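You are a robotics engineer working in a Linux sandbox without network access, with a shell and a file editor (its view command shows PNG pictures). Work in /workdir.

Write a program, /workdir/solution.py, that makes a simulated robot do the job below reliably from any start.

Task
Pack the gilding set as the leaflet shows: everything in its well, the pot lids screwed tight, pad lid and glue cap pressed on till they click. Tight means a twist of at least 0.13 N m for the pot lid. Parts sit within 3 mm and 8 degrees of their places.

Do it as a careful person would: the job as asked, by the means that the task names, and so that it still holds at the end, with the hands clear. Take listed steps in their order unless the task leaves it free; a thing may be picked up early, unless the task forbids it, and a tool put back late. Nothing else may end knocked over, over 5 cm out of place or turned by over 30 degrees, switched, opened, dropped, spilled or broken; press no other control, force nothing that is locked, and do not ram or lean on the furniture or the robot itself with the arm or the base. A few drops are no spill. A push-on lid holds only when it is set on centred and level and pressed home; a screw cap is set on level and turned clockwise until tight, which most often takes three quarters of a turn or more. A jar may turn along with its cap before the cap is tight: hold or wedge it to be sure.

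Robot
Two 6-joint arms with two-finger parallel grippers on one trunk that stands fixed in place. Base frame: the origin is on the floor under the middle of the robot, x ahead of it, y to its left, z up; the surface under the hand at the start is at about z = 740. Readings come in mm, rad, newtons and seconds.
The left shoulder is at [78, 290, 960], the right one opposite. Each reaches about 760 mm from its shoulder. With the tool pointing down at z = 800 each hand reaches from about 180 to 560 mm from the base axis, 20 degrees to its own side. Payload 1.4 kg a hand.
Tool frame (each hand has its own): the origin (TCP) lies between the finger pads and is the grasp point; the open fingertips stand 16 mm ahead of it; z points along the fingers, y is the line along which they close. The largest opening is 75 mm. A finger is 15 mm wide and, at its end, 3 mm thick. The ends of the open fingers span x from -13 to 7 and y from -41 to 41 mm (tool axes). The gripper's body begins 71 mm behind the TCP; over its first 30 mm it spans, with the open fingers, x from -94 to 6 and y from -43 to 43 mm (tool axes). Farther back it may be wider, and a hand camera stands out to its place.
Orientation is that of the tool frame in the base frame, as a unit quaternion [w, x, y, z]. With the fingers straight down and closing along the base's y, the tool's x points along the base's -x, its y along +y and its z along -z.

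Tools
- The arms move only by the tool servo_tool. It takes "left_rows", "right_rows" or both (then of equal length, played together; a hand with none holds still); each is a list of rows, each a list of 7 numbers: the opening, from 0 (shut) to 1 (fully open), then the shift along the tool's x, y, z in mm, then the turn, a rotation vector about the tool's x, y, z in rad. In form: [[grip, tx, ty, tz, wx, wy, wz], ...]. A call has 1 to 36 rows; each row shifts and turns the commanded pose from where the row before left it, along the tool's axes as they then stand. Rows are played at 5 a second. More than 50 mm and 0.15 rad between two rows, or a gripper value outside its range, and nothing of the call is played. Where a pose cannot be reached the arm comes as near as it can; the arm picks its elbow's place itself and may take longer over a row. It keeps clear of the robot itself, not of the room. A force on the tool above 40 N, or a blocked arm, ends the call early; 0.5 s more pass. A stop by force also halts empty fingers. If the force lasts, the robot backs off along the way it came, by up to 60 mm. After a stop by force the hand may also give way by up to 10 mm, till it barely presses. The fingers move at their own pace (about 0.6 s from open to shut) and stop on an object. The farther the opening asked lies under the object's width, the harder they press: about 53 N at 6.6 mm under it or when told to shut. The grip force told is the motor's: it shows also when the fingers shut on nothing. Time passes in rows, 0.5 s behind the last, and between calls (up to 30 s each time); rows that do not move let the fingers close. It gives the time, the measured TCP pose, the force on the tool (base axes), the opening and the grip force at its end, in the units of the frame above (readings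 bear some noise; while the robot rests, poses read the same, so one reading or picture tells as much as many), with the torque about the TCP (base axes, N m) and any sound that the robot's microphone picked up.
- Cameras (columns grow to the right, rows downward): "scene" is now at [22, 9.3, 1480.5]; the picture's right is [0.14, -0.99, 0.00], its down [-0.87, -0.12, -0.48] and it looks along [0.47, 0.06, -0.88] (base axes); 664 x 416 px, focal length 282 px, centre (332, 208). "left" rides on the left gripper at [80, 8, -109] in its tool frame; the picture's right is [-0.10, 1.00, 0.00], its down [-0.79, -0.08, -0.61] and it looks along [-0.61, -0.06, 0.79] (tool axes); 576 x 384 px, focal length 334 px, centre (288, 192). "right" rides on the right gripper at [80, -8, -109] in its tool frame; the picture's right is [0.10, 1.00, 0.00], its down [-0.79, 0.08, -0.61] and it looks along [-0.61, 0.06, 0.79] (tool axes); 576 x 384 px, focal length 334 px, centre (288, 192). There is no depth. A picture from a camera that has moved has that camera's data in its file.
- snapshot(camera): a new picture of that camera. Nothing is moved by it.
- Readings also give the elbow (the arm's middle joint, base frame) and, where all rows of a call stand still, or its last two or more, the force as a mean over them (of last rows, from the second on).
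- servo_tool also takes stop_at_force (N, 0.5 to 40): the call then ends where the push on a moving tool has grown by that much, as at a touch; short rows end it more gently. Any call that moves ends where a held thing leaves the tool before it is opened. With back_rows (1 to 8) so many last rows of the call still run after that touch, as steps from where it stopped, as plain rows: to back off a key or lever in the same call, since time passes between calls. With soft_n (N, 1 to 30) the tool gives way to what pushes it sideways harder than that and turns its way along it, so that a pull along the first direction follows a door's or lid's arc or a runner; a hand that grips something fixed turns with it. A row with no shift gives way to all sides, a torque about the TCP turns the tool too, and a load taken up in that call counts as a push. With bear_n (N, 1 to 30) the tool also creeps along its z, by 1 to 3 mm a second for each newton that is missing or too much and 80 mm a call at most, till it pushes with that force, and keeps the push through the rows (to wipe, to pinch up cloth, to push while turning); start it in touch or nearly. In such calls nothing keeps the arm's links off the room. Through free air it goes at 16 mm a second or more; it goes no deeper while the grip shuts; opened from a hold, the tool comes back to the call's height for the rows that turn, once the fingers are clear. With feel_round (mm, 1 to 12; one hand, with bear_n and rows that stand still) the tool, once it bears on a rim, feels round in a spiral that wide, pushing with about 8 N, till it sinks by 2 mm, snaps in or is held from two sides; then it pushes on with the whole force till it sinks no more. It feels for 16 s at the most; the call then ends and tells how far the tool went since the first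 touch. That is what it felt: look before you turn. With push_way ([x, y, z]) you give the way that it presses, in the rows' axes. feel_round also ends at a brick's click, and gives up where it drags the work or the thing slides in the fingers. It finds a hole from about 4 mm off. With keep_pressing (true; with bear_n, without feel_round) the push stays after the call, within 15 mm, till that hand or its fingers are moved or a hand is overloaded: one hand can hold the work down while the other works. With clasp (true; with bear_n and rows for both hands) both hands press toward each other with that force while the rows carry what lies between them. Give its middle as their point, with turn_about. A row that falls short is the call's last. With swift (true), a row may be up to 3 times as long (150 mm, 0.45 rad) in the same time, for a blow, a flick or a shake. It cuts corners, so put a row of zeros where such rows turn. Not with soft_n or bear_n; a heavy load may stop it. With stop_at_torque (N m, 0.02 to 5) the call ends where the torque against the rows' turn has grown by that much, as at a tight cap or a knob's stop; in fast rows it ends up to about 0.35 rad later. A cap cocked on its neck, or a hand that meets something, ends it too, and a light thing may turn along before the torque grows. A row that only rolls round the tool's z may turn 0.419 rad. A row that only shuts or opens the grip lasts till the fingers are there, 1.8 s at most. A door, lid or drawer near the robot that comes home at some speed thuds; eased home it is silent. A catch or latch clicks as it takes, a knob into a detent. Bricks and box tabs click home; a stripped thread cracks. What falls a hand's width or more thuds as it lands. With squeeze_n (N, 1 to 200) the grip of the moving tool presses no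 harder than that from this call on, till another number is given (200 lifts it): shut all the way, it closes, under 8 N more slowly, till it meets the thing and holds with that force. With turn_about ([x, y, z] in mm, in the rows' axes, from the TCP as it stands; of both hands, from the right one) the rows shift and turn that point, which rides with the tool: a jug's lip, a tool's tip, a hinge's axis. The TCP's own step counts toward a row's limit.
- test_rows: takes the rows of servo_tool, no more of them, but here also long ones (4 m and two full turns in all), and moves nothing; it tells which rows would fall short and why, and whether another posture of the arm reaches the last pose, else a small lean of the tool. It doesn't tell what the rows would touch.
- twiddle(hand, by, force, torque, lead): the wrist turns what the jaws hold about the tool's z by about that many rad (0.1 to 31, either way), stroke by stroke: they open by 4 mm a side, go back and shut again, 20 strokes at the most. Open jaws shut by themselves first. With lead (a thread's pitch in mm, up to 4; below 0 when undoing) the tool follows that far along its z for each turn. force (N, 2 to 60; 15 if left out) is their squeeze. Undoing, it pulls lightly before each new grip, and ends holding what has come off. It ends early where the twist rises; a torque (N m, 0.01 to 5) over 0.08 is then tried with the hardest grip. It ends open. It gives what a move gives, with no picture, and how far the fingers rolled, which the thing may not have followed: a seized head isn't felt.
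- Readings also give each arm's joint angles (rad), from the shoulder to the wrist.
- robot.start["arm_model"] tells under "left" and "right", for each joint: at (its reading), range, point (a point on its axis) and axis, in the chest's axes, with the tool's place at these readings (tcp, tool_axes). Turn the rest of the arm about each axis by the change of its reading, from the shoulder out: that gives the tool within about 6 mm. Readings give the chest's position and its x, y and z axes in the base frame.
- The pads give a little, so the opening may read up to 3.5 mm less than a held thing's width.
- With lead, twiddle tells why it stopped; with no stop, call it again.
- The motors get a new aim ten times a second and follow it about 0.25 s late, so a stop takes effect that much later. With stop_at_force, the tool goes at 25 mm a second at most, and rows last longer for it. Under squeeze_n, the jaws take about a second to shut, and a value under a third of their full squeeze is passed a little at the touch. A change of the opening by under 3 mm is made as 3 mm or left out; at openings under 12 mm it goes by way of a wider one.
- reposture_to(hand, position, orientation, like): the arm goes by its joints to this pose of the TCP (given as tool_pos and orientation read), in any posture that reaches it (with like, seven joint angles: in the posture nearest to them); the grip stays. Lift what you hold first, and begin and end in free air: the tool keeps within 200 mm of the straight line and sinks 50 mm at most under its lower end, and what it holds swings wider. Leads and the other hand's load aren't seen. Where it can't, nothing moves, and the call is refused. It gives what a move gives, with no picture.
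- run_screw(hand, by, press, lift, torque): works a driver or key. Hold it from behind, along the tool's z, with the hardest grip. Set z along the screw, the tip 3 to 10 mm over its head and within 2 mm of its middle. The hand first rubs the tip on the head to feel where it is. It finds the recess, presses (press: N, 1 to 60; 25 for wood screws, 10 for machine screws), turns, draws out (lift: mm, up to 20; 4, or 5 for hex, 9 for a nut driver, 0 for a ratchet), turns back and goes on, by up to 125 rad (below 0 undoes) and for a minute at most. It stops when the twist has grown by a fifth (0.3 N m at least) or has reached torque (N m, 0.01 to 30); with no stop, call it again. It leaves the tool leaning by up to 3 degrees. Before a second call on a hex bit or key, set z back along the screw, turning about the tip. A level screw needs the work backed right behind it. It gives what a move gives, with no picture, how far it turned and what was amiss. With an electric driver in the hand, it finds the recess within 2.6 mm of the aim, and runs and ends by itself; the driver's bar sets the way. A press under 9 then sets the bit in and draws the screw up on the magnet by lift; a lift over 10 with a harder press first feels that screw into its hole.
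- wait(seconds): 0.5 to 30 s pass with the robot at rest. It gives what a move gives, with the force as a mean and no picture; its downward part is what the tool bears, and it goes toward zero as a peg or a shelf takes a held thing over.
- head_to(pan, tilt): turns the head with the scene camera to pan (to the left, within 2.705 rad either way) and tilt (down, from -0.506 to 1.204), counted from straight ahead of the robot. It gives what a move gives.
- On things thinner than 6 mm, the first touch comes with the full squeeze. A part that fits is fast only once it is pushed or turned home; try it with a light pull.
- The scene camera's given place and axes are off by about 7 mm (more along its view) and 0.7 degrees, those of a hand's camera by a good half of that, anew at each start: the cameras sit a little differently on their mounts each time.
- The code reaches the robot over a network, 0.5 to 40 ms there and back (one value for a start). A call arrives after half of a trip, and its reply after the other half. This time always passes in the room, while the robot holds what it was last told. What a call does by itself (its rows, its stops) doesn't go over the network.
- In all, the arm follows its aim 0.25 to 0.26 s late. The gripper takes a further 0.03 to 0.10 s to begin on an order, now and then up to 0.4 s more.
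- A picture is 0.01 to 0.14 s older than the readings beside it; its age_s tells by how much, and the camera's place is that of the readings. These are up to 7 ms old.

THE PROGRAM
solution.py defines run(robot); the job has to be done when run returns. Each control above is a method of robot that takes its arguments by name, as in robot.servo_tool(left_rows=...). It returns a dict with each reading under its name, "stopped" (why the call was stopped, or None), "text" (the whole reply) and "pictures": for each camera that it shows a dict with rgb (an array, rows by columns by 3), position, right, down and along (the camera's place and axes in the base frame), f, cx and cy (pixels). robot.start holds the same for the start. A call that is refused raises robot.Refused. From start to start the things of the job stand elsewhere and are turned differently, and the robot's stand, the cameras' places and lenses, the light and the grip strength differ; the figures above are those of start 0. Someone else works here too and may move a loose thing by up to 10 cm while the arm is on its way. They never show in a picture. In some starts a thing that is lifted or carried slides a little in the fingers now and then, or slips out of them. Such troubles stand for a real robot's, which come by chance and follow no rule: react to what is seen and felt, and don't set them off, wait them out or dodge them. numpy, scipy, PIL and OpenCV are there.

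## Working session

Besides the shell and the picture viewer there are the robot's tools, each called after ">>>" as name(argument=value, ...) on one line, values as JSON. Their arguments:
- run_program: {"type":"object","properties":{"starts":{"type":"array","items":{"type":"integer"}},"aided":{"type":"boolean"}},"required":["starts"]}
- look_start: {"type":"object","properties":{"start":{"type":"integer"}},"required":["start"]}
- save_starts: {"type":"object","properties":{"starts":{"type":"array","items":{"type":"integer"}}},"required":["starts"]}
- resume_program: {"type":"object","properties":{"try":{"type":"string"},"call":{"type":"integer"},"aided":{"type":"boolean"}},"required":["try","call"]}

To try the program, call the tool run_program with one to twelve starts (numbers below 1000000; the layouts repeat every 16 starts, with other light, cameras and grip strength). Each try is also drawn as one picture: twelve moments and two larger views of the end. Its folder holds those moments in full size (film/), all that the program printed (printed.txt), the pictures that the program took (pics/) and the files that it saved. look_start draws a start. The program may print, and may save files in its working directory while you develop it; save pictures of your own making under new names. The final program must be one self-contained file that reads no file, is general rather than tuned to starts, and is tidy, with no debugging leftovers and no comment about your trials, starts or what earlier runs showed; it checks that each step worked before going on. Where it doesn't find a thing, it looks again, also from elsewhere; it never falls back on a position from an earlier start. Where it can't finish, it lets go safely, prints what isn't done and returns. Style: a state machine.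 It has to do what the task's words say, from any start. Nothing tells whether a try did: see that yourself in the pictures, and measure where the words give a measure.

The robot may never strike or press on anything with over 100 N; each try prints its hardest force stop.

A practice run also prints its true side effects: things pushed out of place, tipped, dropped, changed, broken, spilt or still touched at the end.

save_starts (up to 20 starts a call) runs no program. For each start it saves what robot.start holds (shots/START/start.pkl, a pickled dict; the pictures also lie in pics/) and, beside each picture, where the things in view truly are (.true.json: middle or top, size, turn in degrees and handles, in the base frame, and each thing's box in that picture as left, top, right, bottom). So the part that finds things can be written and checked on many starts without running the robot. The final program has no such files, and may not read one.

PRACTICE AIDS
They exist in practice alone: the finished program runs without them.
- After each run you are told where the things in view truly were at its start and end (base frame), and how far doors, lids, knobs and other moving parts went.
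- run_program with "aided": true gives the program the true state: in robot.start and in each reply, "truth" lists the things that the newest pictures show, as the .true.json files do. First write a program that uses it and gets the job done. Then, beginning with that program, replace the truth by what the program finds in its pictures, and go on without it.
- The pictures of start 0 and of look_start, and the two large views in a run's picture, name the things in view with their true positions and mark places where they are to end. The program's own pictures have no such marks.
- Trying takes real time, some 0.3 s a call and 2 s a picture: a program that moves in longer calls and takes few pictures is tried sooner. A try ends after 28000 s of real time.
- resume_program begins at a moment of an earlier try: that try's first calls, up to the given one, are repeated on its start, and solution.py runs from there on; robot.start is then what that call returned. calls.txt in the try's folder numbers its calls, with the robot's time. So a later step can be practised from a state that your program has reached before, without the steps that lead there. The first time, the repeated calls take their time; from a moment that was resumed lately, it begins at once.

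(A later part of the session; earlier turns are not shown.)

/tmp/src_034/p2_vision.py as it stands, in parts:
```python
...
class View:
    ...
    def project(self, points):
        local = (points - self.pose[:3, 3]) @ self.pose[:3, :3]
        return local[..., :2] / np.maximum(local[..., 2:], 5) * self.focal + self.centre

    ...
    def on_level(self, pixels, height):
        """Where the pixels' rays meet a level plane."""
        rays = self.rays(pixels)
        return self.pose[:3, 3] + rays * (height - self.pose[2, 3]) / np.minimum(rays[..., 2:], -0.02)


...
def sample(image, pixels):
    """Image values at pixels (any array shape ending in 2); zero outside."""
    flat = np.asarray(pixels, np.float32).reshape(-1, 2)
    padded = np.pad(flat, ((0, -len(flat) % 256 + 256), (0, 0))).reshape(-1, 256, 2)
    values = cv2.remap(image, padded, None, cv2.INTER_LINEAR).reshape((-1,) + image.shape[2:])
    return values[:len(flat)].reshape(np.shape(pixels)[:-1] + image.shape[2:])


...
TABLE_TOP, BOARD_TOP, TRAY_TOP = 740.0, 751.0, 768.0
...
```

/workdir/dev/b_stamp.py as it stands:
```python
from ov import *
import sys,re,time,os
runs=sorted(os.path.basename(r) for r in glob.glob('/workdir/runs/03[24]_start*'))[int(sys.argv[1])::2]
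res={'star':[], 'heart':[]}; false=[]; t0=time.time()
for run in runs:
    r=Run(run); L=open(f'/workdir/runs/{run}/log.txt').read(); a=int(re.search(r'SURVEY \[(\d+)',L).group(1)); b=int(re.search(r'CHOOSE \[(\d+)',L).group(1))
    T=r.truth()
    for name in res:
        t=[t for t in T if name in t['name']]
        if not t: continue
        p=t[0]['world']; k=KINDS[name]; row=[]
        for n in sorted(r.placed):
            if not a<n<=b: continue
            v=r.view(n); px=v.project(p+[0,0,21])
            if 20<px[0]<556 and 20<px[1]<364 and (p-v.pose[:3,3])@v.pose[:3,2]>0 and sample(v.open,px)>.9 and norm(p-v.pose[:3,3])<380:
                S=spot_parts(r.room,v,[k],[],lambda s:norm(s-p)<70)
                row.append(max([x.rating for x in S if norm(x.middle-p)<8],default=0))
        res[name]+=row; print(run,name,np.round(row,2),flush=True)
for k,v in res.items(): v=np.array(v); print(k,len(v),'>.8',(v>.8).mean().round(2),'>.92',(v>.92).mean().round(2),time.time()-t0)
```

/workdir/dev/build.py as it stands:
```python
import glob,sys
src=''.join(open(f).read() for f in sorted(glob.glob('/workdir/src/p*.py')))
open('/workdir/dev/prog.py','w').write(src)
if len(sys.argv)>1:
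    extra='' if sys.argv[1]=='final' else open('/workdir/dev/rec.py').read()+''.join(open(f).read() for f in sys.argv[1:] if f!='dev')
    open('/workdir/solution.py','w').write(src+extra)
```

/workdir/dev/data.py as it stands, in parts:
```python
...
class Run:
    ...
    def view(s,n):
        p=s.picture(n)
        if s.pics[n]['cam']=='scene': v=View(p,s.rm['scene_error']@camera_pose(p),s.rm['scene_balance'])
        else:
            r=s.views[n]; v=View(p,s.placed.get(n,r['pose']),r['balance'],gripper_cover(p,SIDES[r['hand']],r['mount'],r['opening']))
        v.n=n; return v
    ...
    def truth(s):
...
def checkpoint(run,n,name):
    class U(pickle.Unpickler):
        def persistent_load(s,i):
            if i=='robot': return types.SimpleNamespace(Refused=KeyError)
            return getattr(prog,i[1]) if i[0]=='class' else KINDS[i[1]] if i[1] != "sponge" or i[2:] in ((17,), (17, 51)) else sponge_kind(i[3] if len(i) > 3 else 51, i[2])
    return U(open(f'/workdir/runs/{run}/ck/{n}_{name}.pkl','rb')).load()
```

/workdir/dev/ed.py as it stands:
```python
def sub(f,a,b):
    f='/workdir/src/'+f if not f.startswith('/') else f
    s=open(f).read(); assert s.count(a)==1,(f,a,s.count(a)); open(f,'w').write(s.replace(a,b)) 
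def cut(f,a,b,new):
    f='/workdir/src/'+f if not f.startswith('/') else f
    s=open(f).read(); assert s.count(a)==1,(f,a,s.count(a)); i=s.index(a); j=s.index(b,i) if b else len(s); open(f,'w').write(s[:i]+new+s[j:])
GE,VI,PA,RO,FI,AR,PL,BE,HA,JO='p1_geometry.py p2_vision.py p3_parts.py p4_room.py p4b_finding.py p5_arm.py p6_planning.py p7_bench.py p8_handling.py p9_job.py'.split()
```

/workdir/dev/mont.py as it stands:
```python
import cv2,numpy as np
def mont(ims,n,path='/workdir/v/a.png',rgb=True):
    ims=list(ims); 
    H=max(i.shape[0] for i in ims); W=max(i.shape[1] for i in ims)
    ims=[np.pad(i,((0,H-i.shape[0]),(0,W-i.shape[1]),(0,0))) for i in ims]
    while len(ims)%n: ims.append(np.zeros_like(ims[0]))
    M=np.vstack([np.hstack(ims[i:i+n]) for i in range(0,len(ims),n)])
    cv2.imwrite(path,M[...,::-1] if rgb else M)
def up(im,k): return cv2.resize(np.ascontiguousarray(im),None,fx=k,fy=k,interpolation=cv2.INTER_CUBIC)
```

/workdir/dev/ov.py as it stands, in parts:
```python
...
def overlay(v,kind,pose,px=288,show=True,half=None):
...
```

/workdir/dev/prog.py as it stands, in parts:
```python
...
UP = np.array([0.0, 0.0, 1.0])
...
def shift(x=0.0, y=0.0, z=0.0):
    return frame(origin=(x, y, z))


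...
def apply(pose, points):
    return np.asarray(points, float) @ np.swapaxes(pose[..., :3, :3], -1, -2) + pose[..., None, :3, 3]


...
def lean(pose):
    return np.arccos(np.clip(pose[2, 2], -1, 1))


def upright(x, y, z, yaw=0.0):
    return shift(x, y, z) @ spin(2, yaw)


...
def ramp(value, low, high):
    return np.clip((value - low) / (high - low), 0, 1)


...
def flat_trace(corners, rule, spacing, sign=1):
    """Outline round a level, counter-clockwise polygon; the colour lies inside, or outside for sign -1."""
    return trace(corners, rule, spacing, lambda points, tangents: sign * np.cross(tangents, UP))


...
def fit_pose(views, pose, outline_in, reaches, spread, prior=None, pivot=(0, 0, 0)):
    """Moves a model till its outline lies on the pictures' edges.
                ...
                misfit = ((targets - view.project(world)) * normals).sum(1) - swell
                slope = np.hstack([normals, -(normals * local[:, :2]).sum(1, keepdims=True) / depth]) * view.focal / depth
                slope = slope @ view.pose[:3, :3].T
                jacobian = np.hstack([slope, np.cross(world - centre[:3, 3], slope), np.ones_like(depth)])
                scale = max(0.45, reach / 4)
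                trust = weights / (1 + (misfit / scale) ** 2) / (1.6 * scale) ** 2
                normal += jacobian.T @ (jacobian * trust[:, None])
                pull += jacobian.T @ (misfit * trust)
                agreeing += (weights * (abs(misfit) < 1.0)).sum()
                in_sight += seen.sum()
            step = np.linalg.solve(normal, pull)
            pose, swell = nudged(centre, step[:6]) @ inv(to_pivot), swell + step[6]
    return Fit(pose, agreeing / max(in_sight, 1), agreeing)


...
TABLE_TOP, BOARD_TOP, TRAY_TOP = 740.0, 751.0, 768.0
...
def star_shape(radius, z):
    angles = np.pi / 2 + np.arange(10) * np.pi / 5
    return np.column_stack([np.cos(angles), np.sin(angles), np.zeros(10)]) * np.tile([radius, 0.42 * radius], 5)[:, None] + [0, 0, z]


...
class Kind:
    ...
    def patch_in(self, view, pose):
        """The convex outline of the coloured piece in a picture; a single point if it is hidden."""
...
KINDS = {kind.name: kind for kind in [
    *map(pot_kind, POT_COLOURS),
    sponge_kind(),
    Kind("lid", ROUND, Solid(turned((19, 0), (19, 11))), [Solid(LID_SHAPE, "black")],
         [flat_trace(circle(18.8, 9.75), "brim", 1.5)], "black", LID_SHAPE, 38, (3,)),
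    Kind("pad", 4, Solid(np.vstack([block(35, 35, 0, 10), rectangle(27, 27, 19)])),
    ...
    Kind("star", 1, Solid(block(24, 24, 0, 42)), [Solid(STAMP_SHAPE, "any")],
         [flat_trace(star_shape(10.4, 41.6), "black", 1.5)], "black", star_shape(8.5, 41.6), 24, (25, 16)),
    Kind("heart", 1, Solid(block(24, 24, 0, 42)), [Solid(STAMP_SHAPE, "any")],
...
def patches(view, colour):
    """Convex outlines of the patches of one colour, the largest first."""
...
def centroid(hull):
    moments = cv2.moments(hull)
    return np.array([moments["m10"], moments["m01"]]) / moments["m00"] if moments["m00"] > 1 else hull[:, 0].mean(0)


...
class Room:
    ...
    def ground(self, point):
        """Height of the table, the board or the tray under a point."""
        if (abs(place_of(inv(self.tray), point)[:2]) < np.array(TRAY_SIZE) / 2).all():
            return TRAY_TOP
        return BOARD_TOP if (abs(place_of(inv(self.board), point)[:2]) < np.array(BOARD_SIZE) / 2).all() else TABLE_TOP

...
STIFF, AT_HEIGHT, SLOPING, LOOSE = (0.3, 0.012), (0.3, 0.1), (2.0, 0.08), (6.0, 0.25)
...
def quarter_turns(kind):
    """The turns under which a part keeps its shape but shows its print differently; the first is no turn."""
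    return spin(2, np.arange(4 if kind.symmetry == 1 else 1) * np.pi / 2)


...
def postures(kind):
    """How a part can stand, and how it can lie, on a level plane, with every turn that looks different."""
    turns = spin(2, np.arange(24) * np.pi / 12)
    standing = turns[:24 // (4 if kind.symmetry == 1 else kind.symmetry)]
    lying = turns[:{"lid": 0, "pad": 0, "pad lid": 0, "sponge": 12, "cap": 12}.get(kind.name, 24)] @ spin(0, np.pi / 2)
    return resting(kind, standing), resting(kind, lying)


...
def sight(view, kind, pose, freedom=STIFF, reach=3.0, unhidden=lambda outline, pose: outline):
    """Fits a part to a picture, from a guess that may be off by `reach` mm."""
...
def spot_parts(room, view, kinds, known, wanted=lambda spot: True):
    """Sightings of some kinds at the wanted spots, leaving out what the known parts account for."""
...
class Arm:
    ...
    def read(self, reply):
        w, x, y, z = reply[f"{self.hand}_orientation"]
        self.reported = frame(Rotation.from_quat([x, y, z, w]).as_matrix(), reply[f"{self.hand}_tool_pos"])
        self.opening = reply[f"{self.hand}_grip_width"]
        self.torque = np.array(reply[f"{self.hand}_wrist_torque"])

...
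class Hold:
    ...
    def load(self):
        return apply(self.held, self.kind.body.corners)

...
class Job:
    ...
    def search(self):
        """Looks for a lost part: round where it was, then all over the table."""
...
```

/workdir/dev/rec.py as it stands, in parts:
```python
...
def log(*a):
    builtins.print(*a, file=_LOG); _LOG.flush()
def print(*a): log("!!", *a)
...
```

```bash
cd /workdir/dev; cat > e42.py <<'E'
from ed import *
sub(FI,'standing = turns[:24 // (4 if kind.symmetry == 1 else kind.symmetry)]','standing = turns[:24 // kind.symmetry]')
E
./py e42.py; ./py build.py; (./py b_stamp.py 0 > /tmp/b0.txt & ./py b_stamp.py 1 > /tmp/b1.txt; wait); grep -h "star \|'>" /tmp/b0.txt /tmp/b1.txt | grep -v heart; tail -qn1 /tmp/b0.txt /tmp/b1.txt; sed -n 95,210p ../src/p2_vision.py
```

```text
032_start71 star [1.07 0.   1.07]
032_start74 star [1.   1.   1.13]
032_start78 star [0.92 1.05]
032_start80 star [0.   0.94 1.04]
032_start82 star [0.98 0.  ]
032_start84 star [0.   0.   1.07 1.12 1.04 0.94 0.  ]
034_start100 star [0.   0.   0.98]
034_start87 star [0]
034_start89 star [1.11 1.08 0.  ]
034_start91 star [0.   0.   0.   0.   1.06]
034_start93 star [0.93 1.1  0.91]
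034_start95 star [1.01 0.   0.  ]
star 38 >.8 0.58 >.92 0.55 19.32284688949585
032_start73 star [1.11 1.09 0.  ]
032_start76 star [1.02 1.05 1.03]
032_start79 star [0.   1.05 1.1  1.18]
032_start81 star [1.12 1.16 1.11]
032_start83 star [0.   1.11 0.94 0.96]
032_start85 star [1.03 0.   0.93]
034_start86 star [1.05 1.12]
034_start88 star [1.09 1.13 1.03]
034_start90 star [0.   1.09]
034_start92 star [0.   1.01 1.04]
034_start94 star [1.05 1.   1.04]
034_start96 star [0.   1.05 0.93]
star 36 >.8 0.81 >.92 0.81 18.24653697013855
heart 37 >.8 1.0 >.92 0.97 19.3229022026062
heart 34 >.8 0.97 >.92 0.97 18.246599674224854
    rules: np.ndarray

    @staticmethod
    def join(outlines):
        return Outline(*(np.concatenate([getattr(o, name) for o in outlines])
                         for name in ("points", "tangents", "outward", "rules")))

    def where(self, keep):
        return Outline(self.points[keep], self.tangents[keep], self.outward[keep], self.rules[keep])


def trace(corners, rule, spacing, outward, closed=True):
    """Outline along a polyline; `outward` gives the outer side for points and tangents."""
    corners = np.asarray(corners, float)
    if closed:
        corners = np.vstack([corners, corners[:1]])
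    steps = np.diff(corners, axis=0)
    run = np.append(0, np.cumsum(norm(steps, axis=1)))
    count = max(int(run[-1] / spacing), 3)
    at = (np.arange(count) + 0.5) * run[-1] / count
    leg = np.searchsorted(run, at) - 1
    tangents = unit(steps[leg])
    points = corners[leg] + tangents * (at - run[leg])[:, None]
    return Outline(points, tangents, outward(points, tangents), np.full(count, rule, dtype="U12"))


def flat_trace(corners, rule, spacing, sign=1):
    """Outline round a level, counter-clockwise polygon; the colour lies inside, or outside for sign -1."""
    return trace(corners, rule, spacing, lambda points, tangents: sign * np.cross(tangents, UP))


STEP = 0.5
SIDE_STEPS = 4
EDGE_FLOOR = 2.5
EDGE_SWELL = 0.35  # pixels by which blur and glare may push all edges of a thing out or in
TINTS = {"magenta": (0.8, -0.8, 0), "gold": (0.4, 1.0, -1.4), "blue": (-0.6, 0, 0.6), "green": (-1, 1, 0)}


def sides_of(values):
    """Values a little inside and a little outside of each place on the search lines."""
    return values[:, :-2 * SIDE_STEPS], values[:, 2 * SIDE_STEPS:]


def change(values, width=0.75, order=1):
    """Slope (or bend) per pixel along the search lines, from inside to outside."""
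    return gaussian_filter1d(values, width / STEP, axis=1, order=order)[:, SIDE_STEPS:-SIDE_STEPS] / STEP ** order


def edge_strength(view, rule, lines, pixels_per_mm):
    """How much each place on the search lines looks like the sort of edge that the rule names."""
    colour = sample(view.rgb, lines)
    light = colour.mean(2)
    if rule in ("rim", "neck"):
        width = 1.2 if rule == "rim" else max(1.1, 0.9 * pixels_per_mm)
        return 1.1 * width ** 2 * np.maximum(-change(colour.min(2), width, 2), 0)
    if rule == "finger":
        return np.maximum(change(light), 0) * (sides_of(light)[0] < 95)
    if rule == "light":
        inside, outside = sides_of(light + 6)
        return np.maximum(-change(light), 0) * ramp(inside / outside, 1.15, 1.5)
    contrast = np.sqrt((change(colour) ** 2).mean(2))
    if rule == "any":
        return contrast
    inside, outside = sides_of(sample(view.maps[{"tray": "purple", "brim": "black"}.get(rule, rule)], lines))
    if rule == "tray":
        return np.maximum(-change(light), 0) * (inside > 0.5)
    if rule == "black":
        return np.maximum(change(light), 0) * np.minimum(2 * inside, 1)
    if rule == "brim":
        return contrast * np.minimum(2 * inside, 1)
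    if rule == "wood":
        return 120 * np.maximum(change(np.log(colour + 6) @ np.float32([-1, 0, 1])), 0) * inside * (1 - outside)
    if rule in TINTS:
        return 120 * np.maximum(-change(np.log(colour + 6) @ np.float32(TINTS[rule])), 0) * np.minimum(3 * inside, 1)
    return contrast * np.clip(3 * (inside - outside) + (0.45 if rule == "sky" else 0), 0, 1)


def edge_profiles(view, pose, outline, reach):
    """Edge strength across each outline point, `reach` pixels to both sides."""
    points = apply(pose, outline.points)
    pixels = view.project(points)
    along = unit(view.project(points + 0.2 * outline.tangents @ pose[:3, :3].T) - pixels)
    normals = along[:, ::-1] * [1, -1]
    outward = view.project(points + 0.2 * outline.outward @ pose[:3, :3].T) - pixels
    normals *= np.where((outward * normals).sum(1) < 0, -1, 1)[:, None]
    count = int(reach / STEP) + 1
    offsets = np.arange(-count - SIDE_STEPS, count + SIDE_STEPS + 1) * STEP
    lines = pixels[:, None] + normals[:, None] * offsets[:, None]
    strength = np.zeros((len(points), 2 * count + 1))
    for rule in set(outline.rules):
        rows = outline.rules == rule
        strength[rows] = edge_strength(view, rule, lines[rows], view.focal / norm(pose[:3, 3] - view.pose[:3, 3]))
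    seen = np.logical_and(*sides_of(sample(view.open, lines) > 0.99))
    return pixels, normals, offsets[SIDE_STEPS:-SIDE_STEPS], strength * seen, seen[:, count]


def match_edges(view, pose, outline, reach):
    """The image edge that belongs to each outline point: pixels, normals, weights, and which points are in sight."""
    pixels, normals, offsets, strength, seen = edge_profiles(view, pose, outline, reach)
    peaks = (strength[:, 1:-1] >= strength[:, :-2]) & (strength[:, 1:-1] > strength[:, 2:])
    rating = np.sqrt(strength[:, 1:-1]) * peaks * np.exp(-0.5 * (offsets[1:-1] / reach) ** 2)
    best = rating.argmax(1) + 1
    rows = np.arange(len(best))
    before, peak, after = (strength[rows, best + k] for k in (-1, 0, 1))
    fine = np.clip(0.5 * (before - after) / np.minimum(before - 2 * peak + after, -1e-6), -0.5, 0.5)
    weights = np.clip(peak / EDGE_FLOOR - 1, 0, 1) * (rating.max(1) > 0)
    return pixels + normals * (offsets[best] + fine * STEP)[:, None], normals, weights, seen


@dataclass
class Fit:
    pose: np.ndarray
    share: float
    count: float
```

```bash
cd /workdir/dev; sed -n 1,92p ../src/p2_vision.py | grep -n "def colour_maps" -A40; cat > t_z.py <<'E'
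from ov import *
import sys,re,time,os
runs=sorted(os.path.basename(r) for r in glob.glob('/workdir/runs/03[24]_start*'))
ims=[]
for run in runs:
    r=Run(run); L=open(f'/workdir/runs/{run}/log.txt').read(); a=int(re.search(r'SURVEY \[(\d+)',L).group(1)); b=int(re.search(r'CHOOSE \[(\d+)',L).group(1))
    t=[t for t in r.truth() if 'star' in t['name']]; p=t[0]['world']; k=KINDS['star']
    for n in sorted(r.placed):
        if not a<n<=b: continue
        v=r.view(n); px=v.project(p+[0,0,21])
        if 20<px[0]<556 and 20<px[1]<364 and (p-v.pose[:3,3])@v.pose[:3,2]>0 and sample(v.open,px)>.9 and norm(p-v.pose[:3,3])<380:
            S=spot_parts(r.room,v,[k],[],lambda s:norm(s-p)<70)
            if max([x.rating for x in S if norm(x.middle-p)<8],default=0)<.5:
                pose=upright(*p[:2],BOARD_TOP,t[0]['wyaw']); 
                usual=cv2.contourArea(k.patch_in(v,shift(*v.on_level(px,BOARD_TOP+12)-12*UP)))+20
                near=[round(cv2.contourArea(h)/usual,2) for h in patches(v,'black') if norm(centroid(h)-px)<12]
                print(run,n,'black',sample(v.maps['black'],px).round(2),near,[(np.round(x.middle-p),round(x.rating,2),round(lean(x.pose),1)) for x in S if norm(x.middle-p)<25])
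                ims.append(overlay(v,k,pose,190,False,half=50)); cv2.putText(ims[-1],f'{run[-3:]} {n}',(3,14),0,.5,(255,255,0))
mont(ims,8)
E
./py t_z.py
```

```text
9:def colour_maps(rgb, level):
10-    """For each colour of the set, how well each pixel of a white-balanced picture matches it (0 to 1)."""
11-    smooth = cv2.GaussianBlur(rgb, (0, 0), 0.7) + 6
12-    red, green, blue = np.log(smooth).transpose(2, 0, 1)
13-    red, blue = red - green, blue - green
14-    light = smooth.mean(2) / level
15-    return {
16-        "purple": ramp(blue, 0.25, 0.4) * ramp(red, 0.1, 0.2) * ramp(blue - red, -0.05, 0.05),
17-        "magenta": ramp(red, 0.42, 0.6) * ramp(blue, 0.15, 0.3) * ramp(red - blue, -0.1, 0.02),
18-        "gold": ramp(blue, -0.41, -0.5) * ramp(blue + 1.5 * red, 0.02, -0.06) * ramp(red, 0.08, 0.15),
19-        "blue": ramp(blue, 0.2, 0.4) * ramp(red, 0.26, 0.19) * ramp(red, -0.27, -0.18),
20-        "green": ramp(red, -0.06, -0.2) * ramp(blue, 0, -0.12),
21-        "sky": ramp(red, -0.06, -0.18) * ramp(blue + 0.3 * red, -0.12, -0.02),
22-        "red": ramp(red, 0.2, 0.4) * ramp(blue, 0.15, 0.05) * ramp(red + 1.2 * blue, 0.08, 0.26),
23-        "brown": ramp(red, 0.24, 0.3) * ramp(blue, -0.18, -0.26) * ramp(blue + 1.5 * red, -0.03, 0.04) * ramp(light, 0.8, 0.65),
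24-        "black": ramp(light, 0.62, 0.25) * ramp(abs(red), 0.36, 0.26),
25-        "wood": ramp(blue - red, -0.22, -0.4),
26-    }
27-
28-
29-class View:
30-    """A picture with its camera's pose; `covered` marks the pixels that the gripper hides."""
31-
32-    def __init__(self, picture, pose, balance=np.ones(3), covered=None):
33-        self.rgb = picture["rgb"].astype(np.float32) * balance.astype(np.float32)
34-        self.pose = pose
35-        self.focal = picture["f"]
36-        self.centre = np.array([picture["cx"], picture["cy"]]) - 0.5
37-        self.maps = colour_maps(self.rgb, np.percentile(self.rgb[::4, ::4].mean(2), 75) + 6)
38-        self.open = np.ones(self.rgb.shape[:2], np.float32) if covered is None else (~covered).astype(np.float32)
39-
40-    @functools.cached_property
41-    def edge_maps(self):
42-        """For eight directions of an edge's normal, how much such an edge shows at or near each pixel (0 to 1)."""
43-        smooth = cv2.GaussianBlur(self.rgb, (0, 0), 0.8)
44-        across, down = (cv2.Sobel(smooth, -1, *order, scale=0.125) for order in ((1, 0), (0, 1)))
45-        whole = (across ** 2 + down ** 2).mean(2) + 1e-3
46-        maps = []
47-        for angle in np.arange(8) * np.pi / 8:
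48-            share = (cv2.addWeighted(across, np.cos(angle), down, np.sin(angle), 0) ** 2).mean(2) / whole
49-            edges = ramp(whole ** 0.5, 1.5, 6) * ramp(share, 0.7, 0.92) * self.open
032_start71 66 black 0.43 [] []
032_start73 67 black 1.0 [] []
032_start79 68 black 0.48 [0.02] []
032_start80 66 black 0.53 [] []
032_start82 67 black 0.56 [] []
032_start83 63 black 0.44 [] [(array([-13.,  -6.,  -9.]), np.float64(0.44), np.float64(1.6))]
032_start84 65 black 0.56 [] []
032_start84 69 black 0.35 [] [(array([ 1.,  0., -9.]), np.float64(0.6), np.float64(1.6))]
032_start84 113 black 0.46 [] [(array([-7., -6., -9.]), np.float64(0.45), np.float64(1.6))]
032_start85 63 black 0.49 [] [(array([ 5., -2., -9.]), np.float64(0.5), np.float64(1.6))]
034_start100 68 black 0.04 [] []
034_start100 72 black 0.47 [0.03] []
034_start87 62 black 0.51 [] []
034_start89 70 black 0.98 [] []
034_start90 61 black 0.41 [] []
034_start91 66 black 0.59 [0.05] []
034_start91 70 black 0.39 [] []
034_start91 76 black 0.02 [] []
034_start91 119 black 0.49 [] [(array([-5., -3., -9.]), np.float64(0.41), np.float64(1.6))]
034_start92 63 black 0.49 [] []
034_start95 69 black 0.4 [] [(array([-4., -4., -9.]), np.float64(0.4), np.float64(1.6))]
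034_start95 77 black 0.36 [] []
034_start96 68 black 0.54 [] []
```

View /workdir/v/a.png

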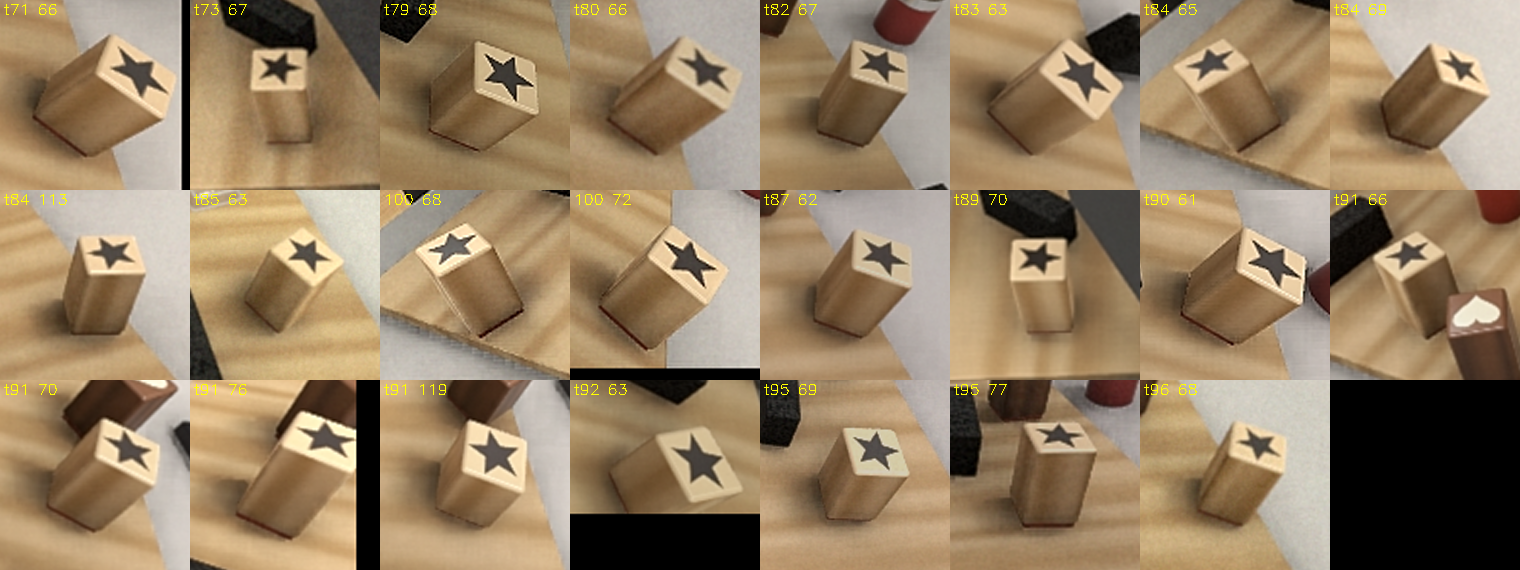

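```bash
cd /workdir/dev; cat > e43.py <<'E'
from ed import *
sub(VI,'''    light = smooth.mean(2) / level
''','''    light = smooth.mean(2) / level
    around = cv2.morphologyEx(light, cv2.MORPH_CLOSE, np.ones((25, 25)))
''')
sub(VI,'''        "wood": ramp''','''        "ink": ramp(light / around, 0.7, 0.5) * ramp(around, 0.7, 0.9) * ramp(abs(blue - red), 0.45, 0.3) * ramp(abs(red), 0.3, 0.2),
        "wood": ramp''')
sub(VI,'agreeing += (weights * (abs(misfit) < 1.0)).sum()','agreeing += (weights * seen * (abs(misfit) < 1.0)).sum()')
sub(PA,'''[flat_trace(star_shape(10.4, 41.6), "black", 1.5)], "black", star_shape''','''[flat_trace(star_shape(10.4, 41.6), "light", 1.5, -1)], "ink", star_shape''')
E
./py e43.py; ./py build.py; (./py b_stamp.py 0 > /tmp/b0.txt & ./py b_stamp.py 1 > /tmp/b1.txt; wait); grep -h "star \|'>" /tmp/b0.txt /tmp/b1.txt | grep -v heart; tail -qn1 /tmp/b0.txt /tmp/b1.txt
```

```text
032_start71 star [1.14 1.11 1.1 ]
032_start74 star [1.09 1.05 1.12]
032_start78 star [0.95 1.08]
032_start80 star [1.08 0.92 0.73]
032_start82 star [1.04 1.11]
032_start84 star [1.03 1.08 0.   1.14 1.06 0.   1.13]
034_start100 star [1.1  1.1  0.99]
034_start87 star [1.15]
034_start89 star [1.19 1.11 0.91]
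034_start91 star [0.94 1.11 1.1  1.1  1.09]
034_start93 star [1.03 1.13 0.  ]
034_start95 star [1.06 1.16 1.04]
star 38 >.8 0.89 >.92 0.87 18.9941303730011
032_start73 star [1.15 1.16 0.  ]
032_start76 star [1.06 1.11 1.03]
032_start79 star [1.14 1.09 1.1  1.14]
032_start81 star [1.12 1.2  1.15]
032_start83 star [1.06 0.   1.06 0.9 ]
032_start85 star [1.08 1.05 0.  ]
034_start86 star [1.14 1.16]
034_start88 star [1.14 1.17 0.  ]
034_start90 star [1.17 1.06]
034_start92 star [1.08 1.05 0.74]
034_start94 star [1.06 1.02 0.81]
034_start96 star [1.06 0.   0.  ]
star 36 >.8 0.81 >.92 0.75 17.11511468887329
heart 37 >.8 1.0 >.92 0.97 18.99418807029724
heart 34 >.8 0.97 >.92 0.97 17.11517858505249
```

```bash
cd /workdir/dev; sed -i "s/'black'/'ink'/g" t_z.py; sed -i 's/ims.append(overlay(v,k,pose,190,False,half=50));/ims.append(overlay(v,k,pose,190,False,half=50)); v.rgb=v.maps["ink"][...,None]*np.ones(3)*255; ims.append(overlay(v,k,pose,190,False,half=50));/' t_z.py; ./py t_z.py
```

```text
032_start73 67 ink 0.91 [0.11] []
032_start83 65 ink 0.88 [0.09] []
032_start84 71 ink 0.7 [0.07] []
032_start84 109 ink 0.69 [0.06] []
032_start85 73 ink 0.03 [0.11] []
034_start88 72 ink 0.58 [0.06] []
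034_start93 76 ink 0.88 [0.1] []
034_start96 76 ink 0.03 [0.07] []
034_start96 78 ink 0.83 [0.11] []
```

View /workdir/v/a.png

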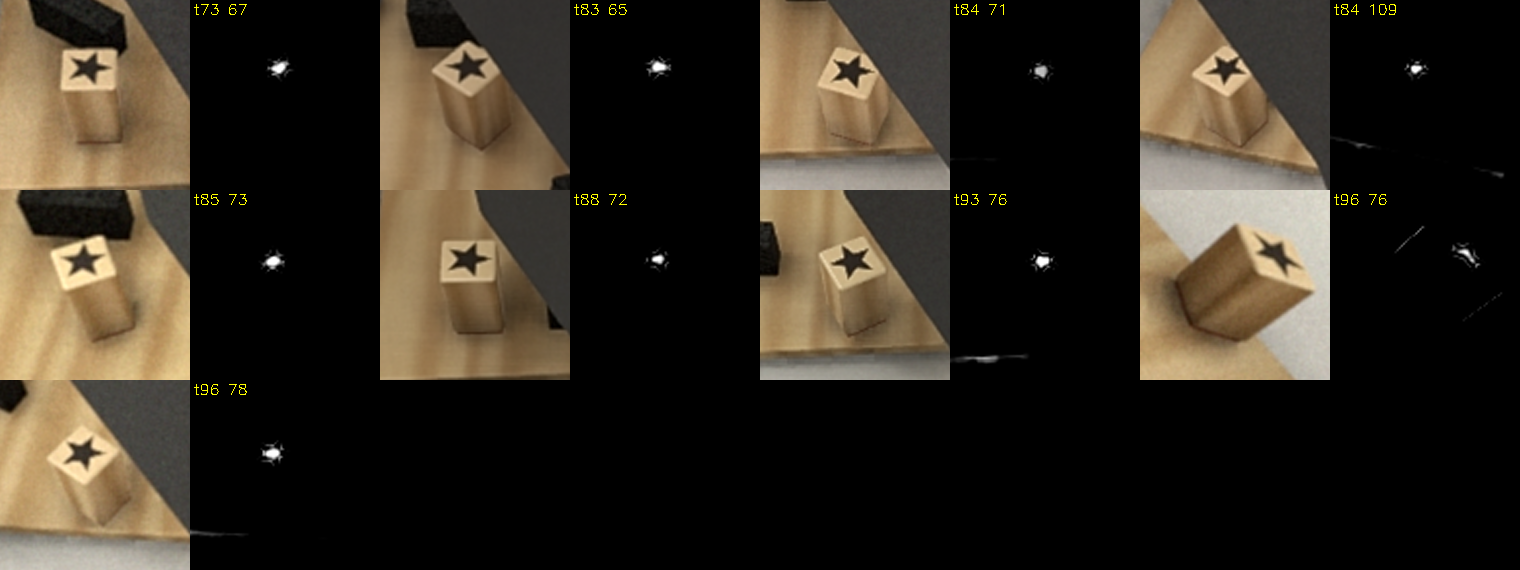

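```bash
cd /workdir/dev; cat > e44.py <<'E'
from ed import *
sub(VI,'ramp(abs(blue - red), 0.45, 0.3) * ramp(abs(red), 0.3, 0.2),','ramp(abs(blue - red), 0.7, 0.55) * ramp(abs(red), 0.36, 0.26),')
E
./py e44.py; ./py build.py; (./py b_stamp.py 0 > /tmp/b0.txt & ./py b_stamp.py 1 > /tmp/b1.txt; wait); grep -h "star \|'>" /tmp/b0.txt /tmp/b1.txt | grep -v heart; tail -qn1 /tmp/b0.txt /tmp/b1.txt
```

```text
032_start71 star [1.14 1.14 1.1 ]
032_start74 star [1.09 1.06 1.12]
032_start78 star [0.95 1.08]
032_start80 star [1.06 0.89 1.06]
032_start82 star [1.04 1.12]
032_start84 star [1.03 1.07 0.97 1.14 1.04 0.91 1.13]
034_start100 star [1.09 1.1  1.  ]
034_start87 star [1.15]
034_start89 star [1.19 1.1  0.99]
034_start91 star [0.94 0.   1.12 1.1  0.  ]
034_start93 star [1.   1.13 0.85]
034_start95 star [1.06 1.16 1.04]
star 38 >.8 0.95 >.92 0.87 20.45479106903076
032_start73 star [1.15 1.14 0.76]
032_start76 star [1.06 1.11 1.05]
032_start79 star [1.14 1.13 1.11 1.14]
032_start81 star [1.12 1.2  1.15]
032_start83 star [1.07 1.12 1.04 0.99]
032_start85 star [1.08 1.05 0.94]
034_start86 star [1.14 1.19]
034_start88 star [1.16 1.17 1.03]
034_start90 star [1.17 1.06]
034_start92 star [1.06 1.05 1.1 ]
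034_start94 star [1.06 1.02 1.06]
034_start96 star [1.06 1.05 0.98]
star 36 >.8 0.97 >.92 0.97 19.114054679870605
heart 37 >.8 1.0 >.92 0.97 20.45483088493347
heart 34 >.8 0.97 >.92 0.97 19.114095449447632
```

```bash
cd /workdir/dev; cat > b_turn.py <<'E'
from ov import *
import os
k=KINDS['star']; out={}
for run in sorted(os.path.basename(r) for r in glob.glob('/workdir/runs/03[24]_start*')):
    if run.endswith('95'): continue
    r=Run(run)
    for f in r.fits:
        if f['name']=='star' and f['tag'] in('again','keep','sits','watch'):
            v=r.view(f['n']); s=[sight(v,k,f['pose']@t,STIFF,1.5) for t in quarter_turns(k)]
            out.setdefault(f['tag'],[]).append((s[0].rating,s[0].evidence/max(x.evidence for x in s[1:])))
for t,v in out.items():
    v=np.array(v); print(t,len(v),'rating',np.percentile(v[:,0],[0,5,25,50,100]).round(2),'ratio',np.sort(v[:,1])[:6].round(2),np.median(v[:,1]).round(2))
E
./py b_turn.py > /tmp/bt.txt &
cat > b_all.py <<'E'
from ov import *
import sys,re,time,os
runs=sorted(os.path.basename(r) for r in glob.glob('/workdir/runs/034_start*'))[int(sys.argv[1])::2]
out=[]
for run in runs:
    r=Run(run); L=open(f'/workdir/runs/{run}/log.txt').read(); a=int(re.search(r'SURVEY \[(\d+)',L).group(1)); b=int(re.search(r'CHOOSE \[(\d+)',L).group(1))
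    job=checkpoint(run,b,'choose'); P=job.bench.parts; T=r.truth()
    for n in sorted(r.placed):
        if not a<n<=b: continue
        v=r.view(n); S=spot_parts(r.room,v,list(KINDS.values()),[],lambda s:r.room.ground(s)<TRAY_TOP)
        for p in P:
            px=v.project(apply(p.pose,p.kind.body.corners))
            if (px>5).all() and (px<[571,379]).all() and (p.middle-v.pose[:3,3])@v.pose[:3,2]>0 and sample(v.open,px).min()>.9 and norm(p.middle-v.pose[:3,3])<380:
                out.append(('true',p.kind.name,run,n,max([x.rating for x in S if x.kind is p.kind and norm(x.middle-p.middle)<10],default=0),p.middle))
        for x in S:
            if x.rating>.7 and not any(p.kind is x.kind and norm(x.middle-p.middle)<25 for p in P):
                out.append(('false',x.kind.name,run,n,x.rating,x.middle,lean(x.pose),min(norm(x.middle-p.middle) for p in P)))
pickle.dump(out,open(f'/tmp/ball{sys.argv[1]}.pkl','wb'))
E
cat > b_all2.py <<'E'
import pickle,numpy as np
O=pickle.load(open('/tmp/ball0.pkl','rb'))+pickle.load(open('/tmp/ball1.pkl','rb'))
for k in sorted({o[1] for o in O}):
    v=np.array([o[4] for o in O if o[0]=='true' and o[1]==k]); print(k,len(v),'>.55',(v>.55).mean().round(2),'>.8',(v>.8).mean().round(2),'>.92',(v>.92).mean().round(2),'| false',[(o[2][-3:],o[3],round(float(o[4]),2),'L' if o[6]>1 else '',int(o[7])) for o in O if o[0]=='false' and o[1]==k and o[4]>.78])
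E
time (./py b_all.py 0 & ./py b_all.py 1; wait); cat /tmp/bt.txt; ./py b_all2.py
```

```text
again 36 rating [0.04 0.25 0.89 1.03 1.24] ratio [0.74 0.95 0.97 1.55 1.56 1.6 ] 1.74
keep 64 rating [0.36 0.52 0.93 1.05 1.21] ratio [0.93 0.96 1.02 1.04 1.22 1.27] 1.63
watch 139 rating [0.29 0.34 0.58 0.68 1.23] ratio [0.82 0.88 0.89 0.93 0.95 0.95] 1.82
sits 47 rating [0.   0.61 0.9  0.96 1.22] ratio [0.95 1.03 1.08 1.16 1.26 1.33] nan
blue pot 21 >.55 1.0 >.8 0.95 >.92 0.9 | false []
brush 25 >.55 0.96 >.8 0.96 >.92 0.88 | false []
cap 25 >.55 1.0 >.8 0.96 >.92 0.8 | false []
dropper 29 >.55 0.62 >.8 0.62 >.92 0.62 | false [('100', 92, 0.91, '', 15), ('t93', 88, 0.79, '', 11), ('t95', 85, 0.87, '', 15)]
gold pot 26 >.55 1.0 >.8 0.96 >.92 0.96 | false [('t91', 123, 0.79, '', 32)]
green pot 27 >.55 1.0 >.8 0.85 >.92 0.85 | false []
heart 27 >.55 1.0 >.8 1.0 >.92 0.96 | false []
lid 127 >.55 0.94 >.8 0.91 >.92 0.61 | false []
magenta pot 26 >.55 1.0 >.8 0.96 >.92 0.81 | false []
pad 24 >.55 0.92 >.8 0.79 >.92 0.38 | false [('t90', 65, 0.84, '', 12), ('t92', 71, 0.83, '', 15)]
pad lid 26 >.55 1.0 >.8 1.0 >.92 1.0 | false [('t93', 88, 0.81, '', 12), ('t95', 69, 0.87, '', 189)]
sponge 51 >.55 1.0 >.8 1.0 >.92 0.98 | false [('t91', 125, 0.81, '', 152), ('t88', 96, 0.8, '', 9), ('t94', 85, 0.81, '', 119)]
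star 25 >.55 0.8 >.8 0.8 >.92 0.8 | false [('100', 92, 0.8, '', 15), ('t95', 67, 1.06, '', 62), ('t95', 69, 1.16, '', 62), ('t95', 77, 1.03, '', 61), ('t88', 88, 0.79, 'L', 6), ('t92', 87, 0.79, '', 37), ('t94', 85, 0.8, '', 27), ('t94', 91, 0.83, '', 12)]/workdir/dev/b_turn.py:10: RuntimeWarning: invalid value encountered in scalar divide
  out.setdefault(f['tag'],[]).append((s[0].rating,s[0].evidence/max(x.evidence for x in s[1:])))

real	2m55.399s
user	5m6.721s
sys	0m0.428s
```

```bash
cd /workdir/dev; cat > b_turn2.py <<'E'
from ov import *
import os,re
k=KINDS['star']; W=[]; ims=[]
for run in sorted(os.path.basename(r) for r in glob.glob('/workdir/runs/03[24]_start*')):
    if run.endswith('95'): continue
    r=Run(run); L=open(f'/workdir/runs/{run}/log.txt').read()
    for f in r.fits:
        if f['name']=='star' and f['tag'] in('again','keep','sits','watch'):
            v=r.view(f['n']); line=re.search(rf"{f['tag']} star v{f['n']} .*",L).group(0)
            if f['tag']=='watch':
                x=fit_pose([v],f['pose'],k.outline,(2,1.5),[.5,.5,.5,.004,.004,.004],pivot=k.middle); W.append((x.share,float(re.search(r' s(\d\.\d+)',line).group(1)))); continue
            s=[sight(v,k,f['pose']@t,STIFF,1.5) for t in quarter_turns(k)]; q=s[0].evidence/max(1e-3,*[x.evidence for x in s[1:]])
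            if s[0].rating<.7 or q<1.15:
                print(run,f['tag'],f['n'],round(s[0].rating,2),round(q,2),line[line.index(']')+1:][:150]); ims.append(overlay(v,k,f['pose'],190,False,half=40)); cv2.putText(ims[-1],f"{run[-3:]} {f['n']}",(3,14),0,.5,(255,255,0))
W=np.array(W); print(np.percentile(W,[0,5,25,50,100],axis=0).T); mont(ims,8)
E
./py b_turn2.py
```

```text
032_start73 keep 682 0.36 0.96  False r0.43 est-true [-1.1 -0.5 -1.4] tilt 1/0 yaw -90/-90
032_start73 again 685 0.59 1.74  r1.09 moved 2 est-true [ 0.  -1.4  0.1] tilt 1/0 yaw -90/-90
032_start74 keep 821 0.62 1.53  True r1.13 est-true [ 0.3 -0.4 -0.4] tilt 1/0 yaw 159/158
032_start78 keep 675 0.62 1.65  True r1.12 est-true [ 0.7 -1.8 -0.2] tilt 1/0 yaw -136/-134
032_start79 sits 896 0.83 1.03  True [r0.53 e3.9 [-0.3 -0.   0. ] 0] [r0.71 e5.8 [-0.2  0.2  0.1] 1] [r0.28 e1.6 [0.2 0.7 4.7] 0] [r0.22 e1.3 [-0.3  0.2 10.6] 6] est-true [0.8 1.  0
032_start80 keep 761 0.58 1.89  True r1.02 est-true [ 0.3 -1.5  0.1] tilt 1/0 yaw 56/57
032_start82 keep 731 0.38 0.93  True r0.46 est-true [ 0.6 -1.9 -0. ] tilt 1/0 yaw 151/150
032_start82 keep 810 0.51 1.04  True r0.88 est-true [-1.8 -0.5  1.2] tilt 1/0 yaw 150/151
032_start85 sits 1037 0.78 1.08  True [r0.49 e3.4 [-0.7  0.4 -0. ] 0] [r1.13 e11.3 [-0.9  0.8  1.9] 0] [r1.10 e10.9 [-0.9  0.8  1.9] 0] [r0.29 e2.3 [-0.9  0.4 10.9] 3] est-true [0.8 
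034_start87 again 748 0.65 1.74  r1.15 moved 1 est-true [-0.5 -1.8  0. ] tilt 1/0 yaw 147/148
034_start89 keep 659 0.43 1.02  True r0.58 est-true [-0.5 -1.8 -0.2] tilt 1/0 yaw -90/-90
034_start90 keep 780 0.61 1.79  True r1.12 est-true [-0.2 -0.6  0.1] tilt 1/0 yaw 158/158
034_start91 again 96 0.19 0.97  None est-true [101.2 493.1  -9. ] tilt 90/0 yaw 152/-20
034_start91 again 98 0.04 0.74  None est-true [101.2 493.1  -9. ] tilt 90/0 yaw 152/-20
034_start91 again 100 0.26 0.95  None est-true [101.2 493.1  -9. ] tilt 90/0 yaw 152/-20
034_start91 again 692 0.59 1.86  r1.06 moved 0 est-true [ 0.9 -1.7  0. ] tilt 1/0 yaw -20/-20
034_start92 sits 990 0.38 0.95  True [r0.68 e5.1 [-0.9 -2.7  0.2] 0] [r0.95 e8.2 [ 0.4 -0.   2. ] 1] [r0.54 e4.0 [0.5 0.3 5.3] 11] [r0.32 e2.2 [ 0.3 -0.3 10. ] 4] est-true [-0.2 -0.
034_start93 sits 980 0.0 0.0  True [r0.75 e5.7 [-0.7 -2.4  0.2] 0] [r1.04 e9.4 [-0.1 -1.   0.8] 1] [r0.52 e3.5 [ 0.2 -0.4  4.8] 1] [r0.35 e2.6 [ 0.4  0.1 10.5] 3] est-true [-0.2  
034_start94 again 680 0.6 1.71  r1.11 moved 1 est-true [-1.  -1.7  0. ] tilt 1/0 yaw -134/-134
034_start96 again 885 0.6 1.77  r1.09 moved 2 est-true [-1.3 -1.6 -0.1] tilt 1/0 yaw 56/57
034_start96 keep 915 0.69 1.64  True r1.08 est-true [ 0.  -0.8 -0. ] tilt 1/0 yaw -45/-44
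034_start96 sits 936 0.54 2.01  None [r0.41 e3.5 [-0.2 -0.8  0. ] 1] [r0.48 e4.1 [-0.1 -0.2  1.1] 1] [r0.48 e4.1 [-0.   0.2  1.7] 1] [r0.30 e2.1 [-0.  -0.8  8.1] 6] est-true [ 2.2 -
[[0.37 0.47 0.7  0.83 0.98]
 [0.41 0.49 0.81 0.87 1.01]]
```

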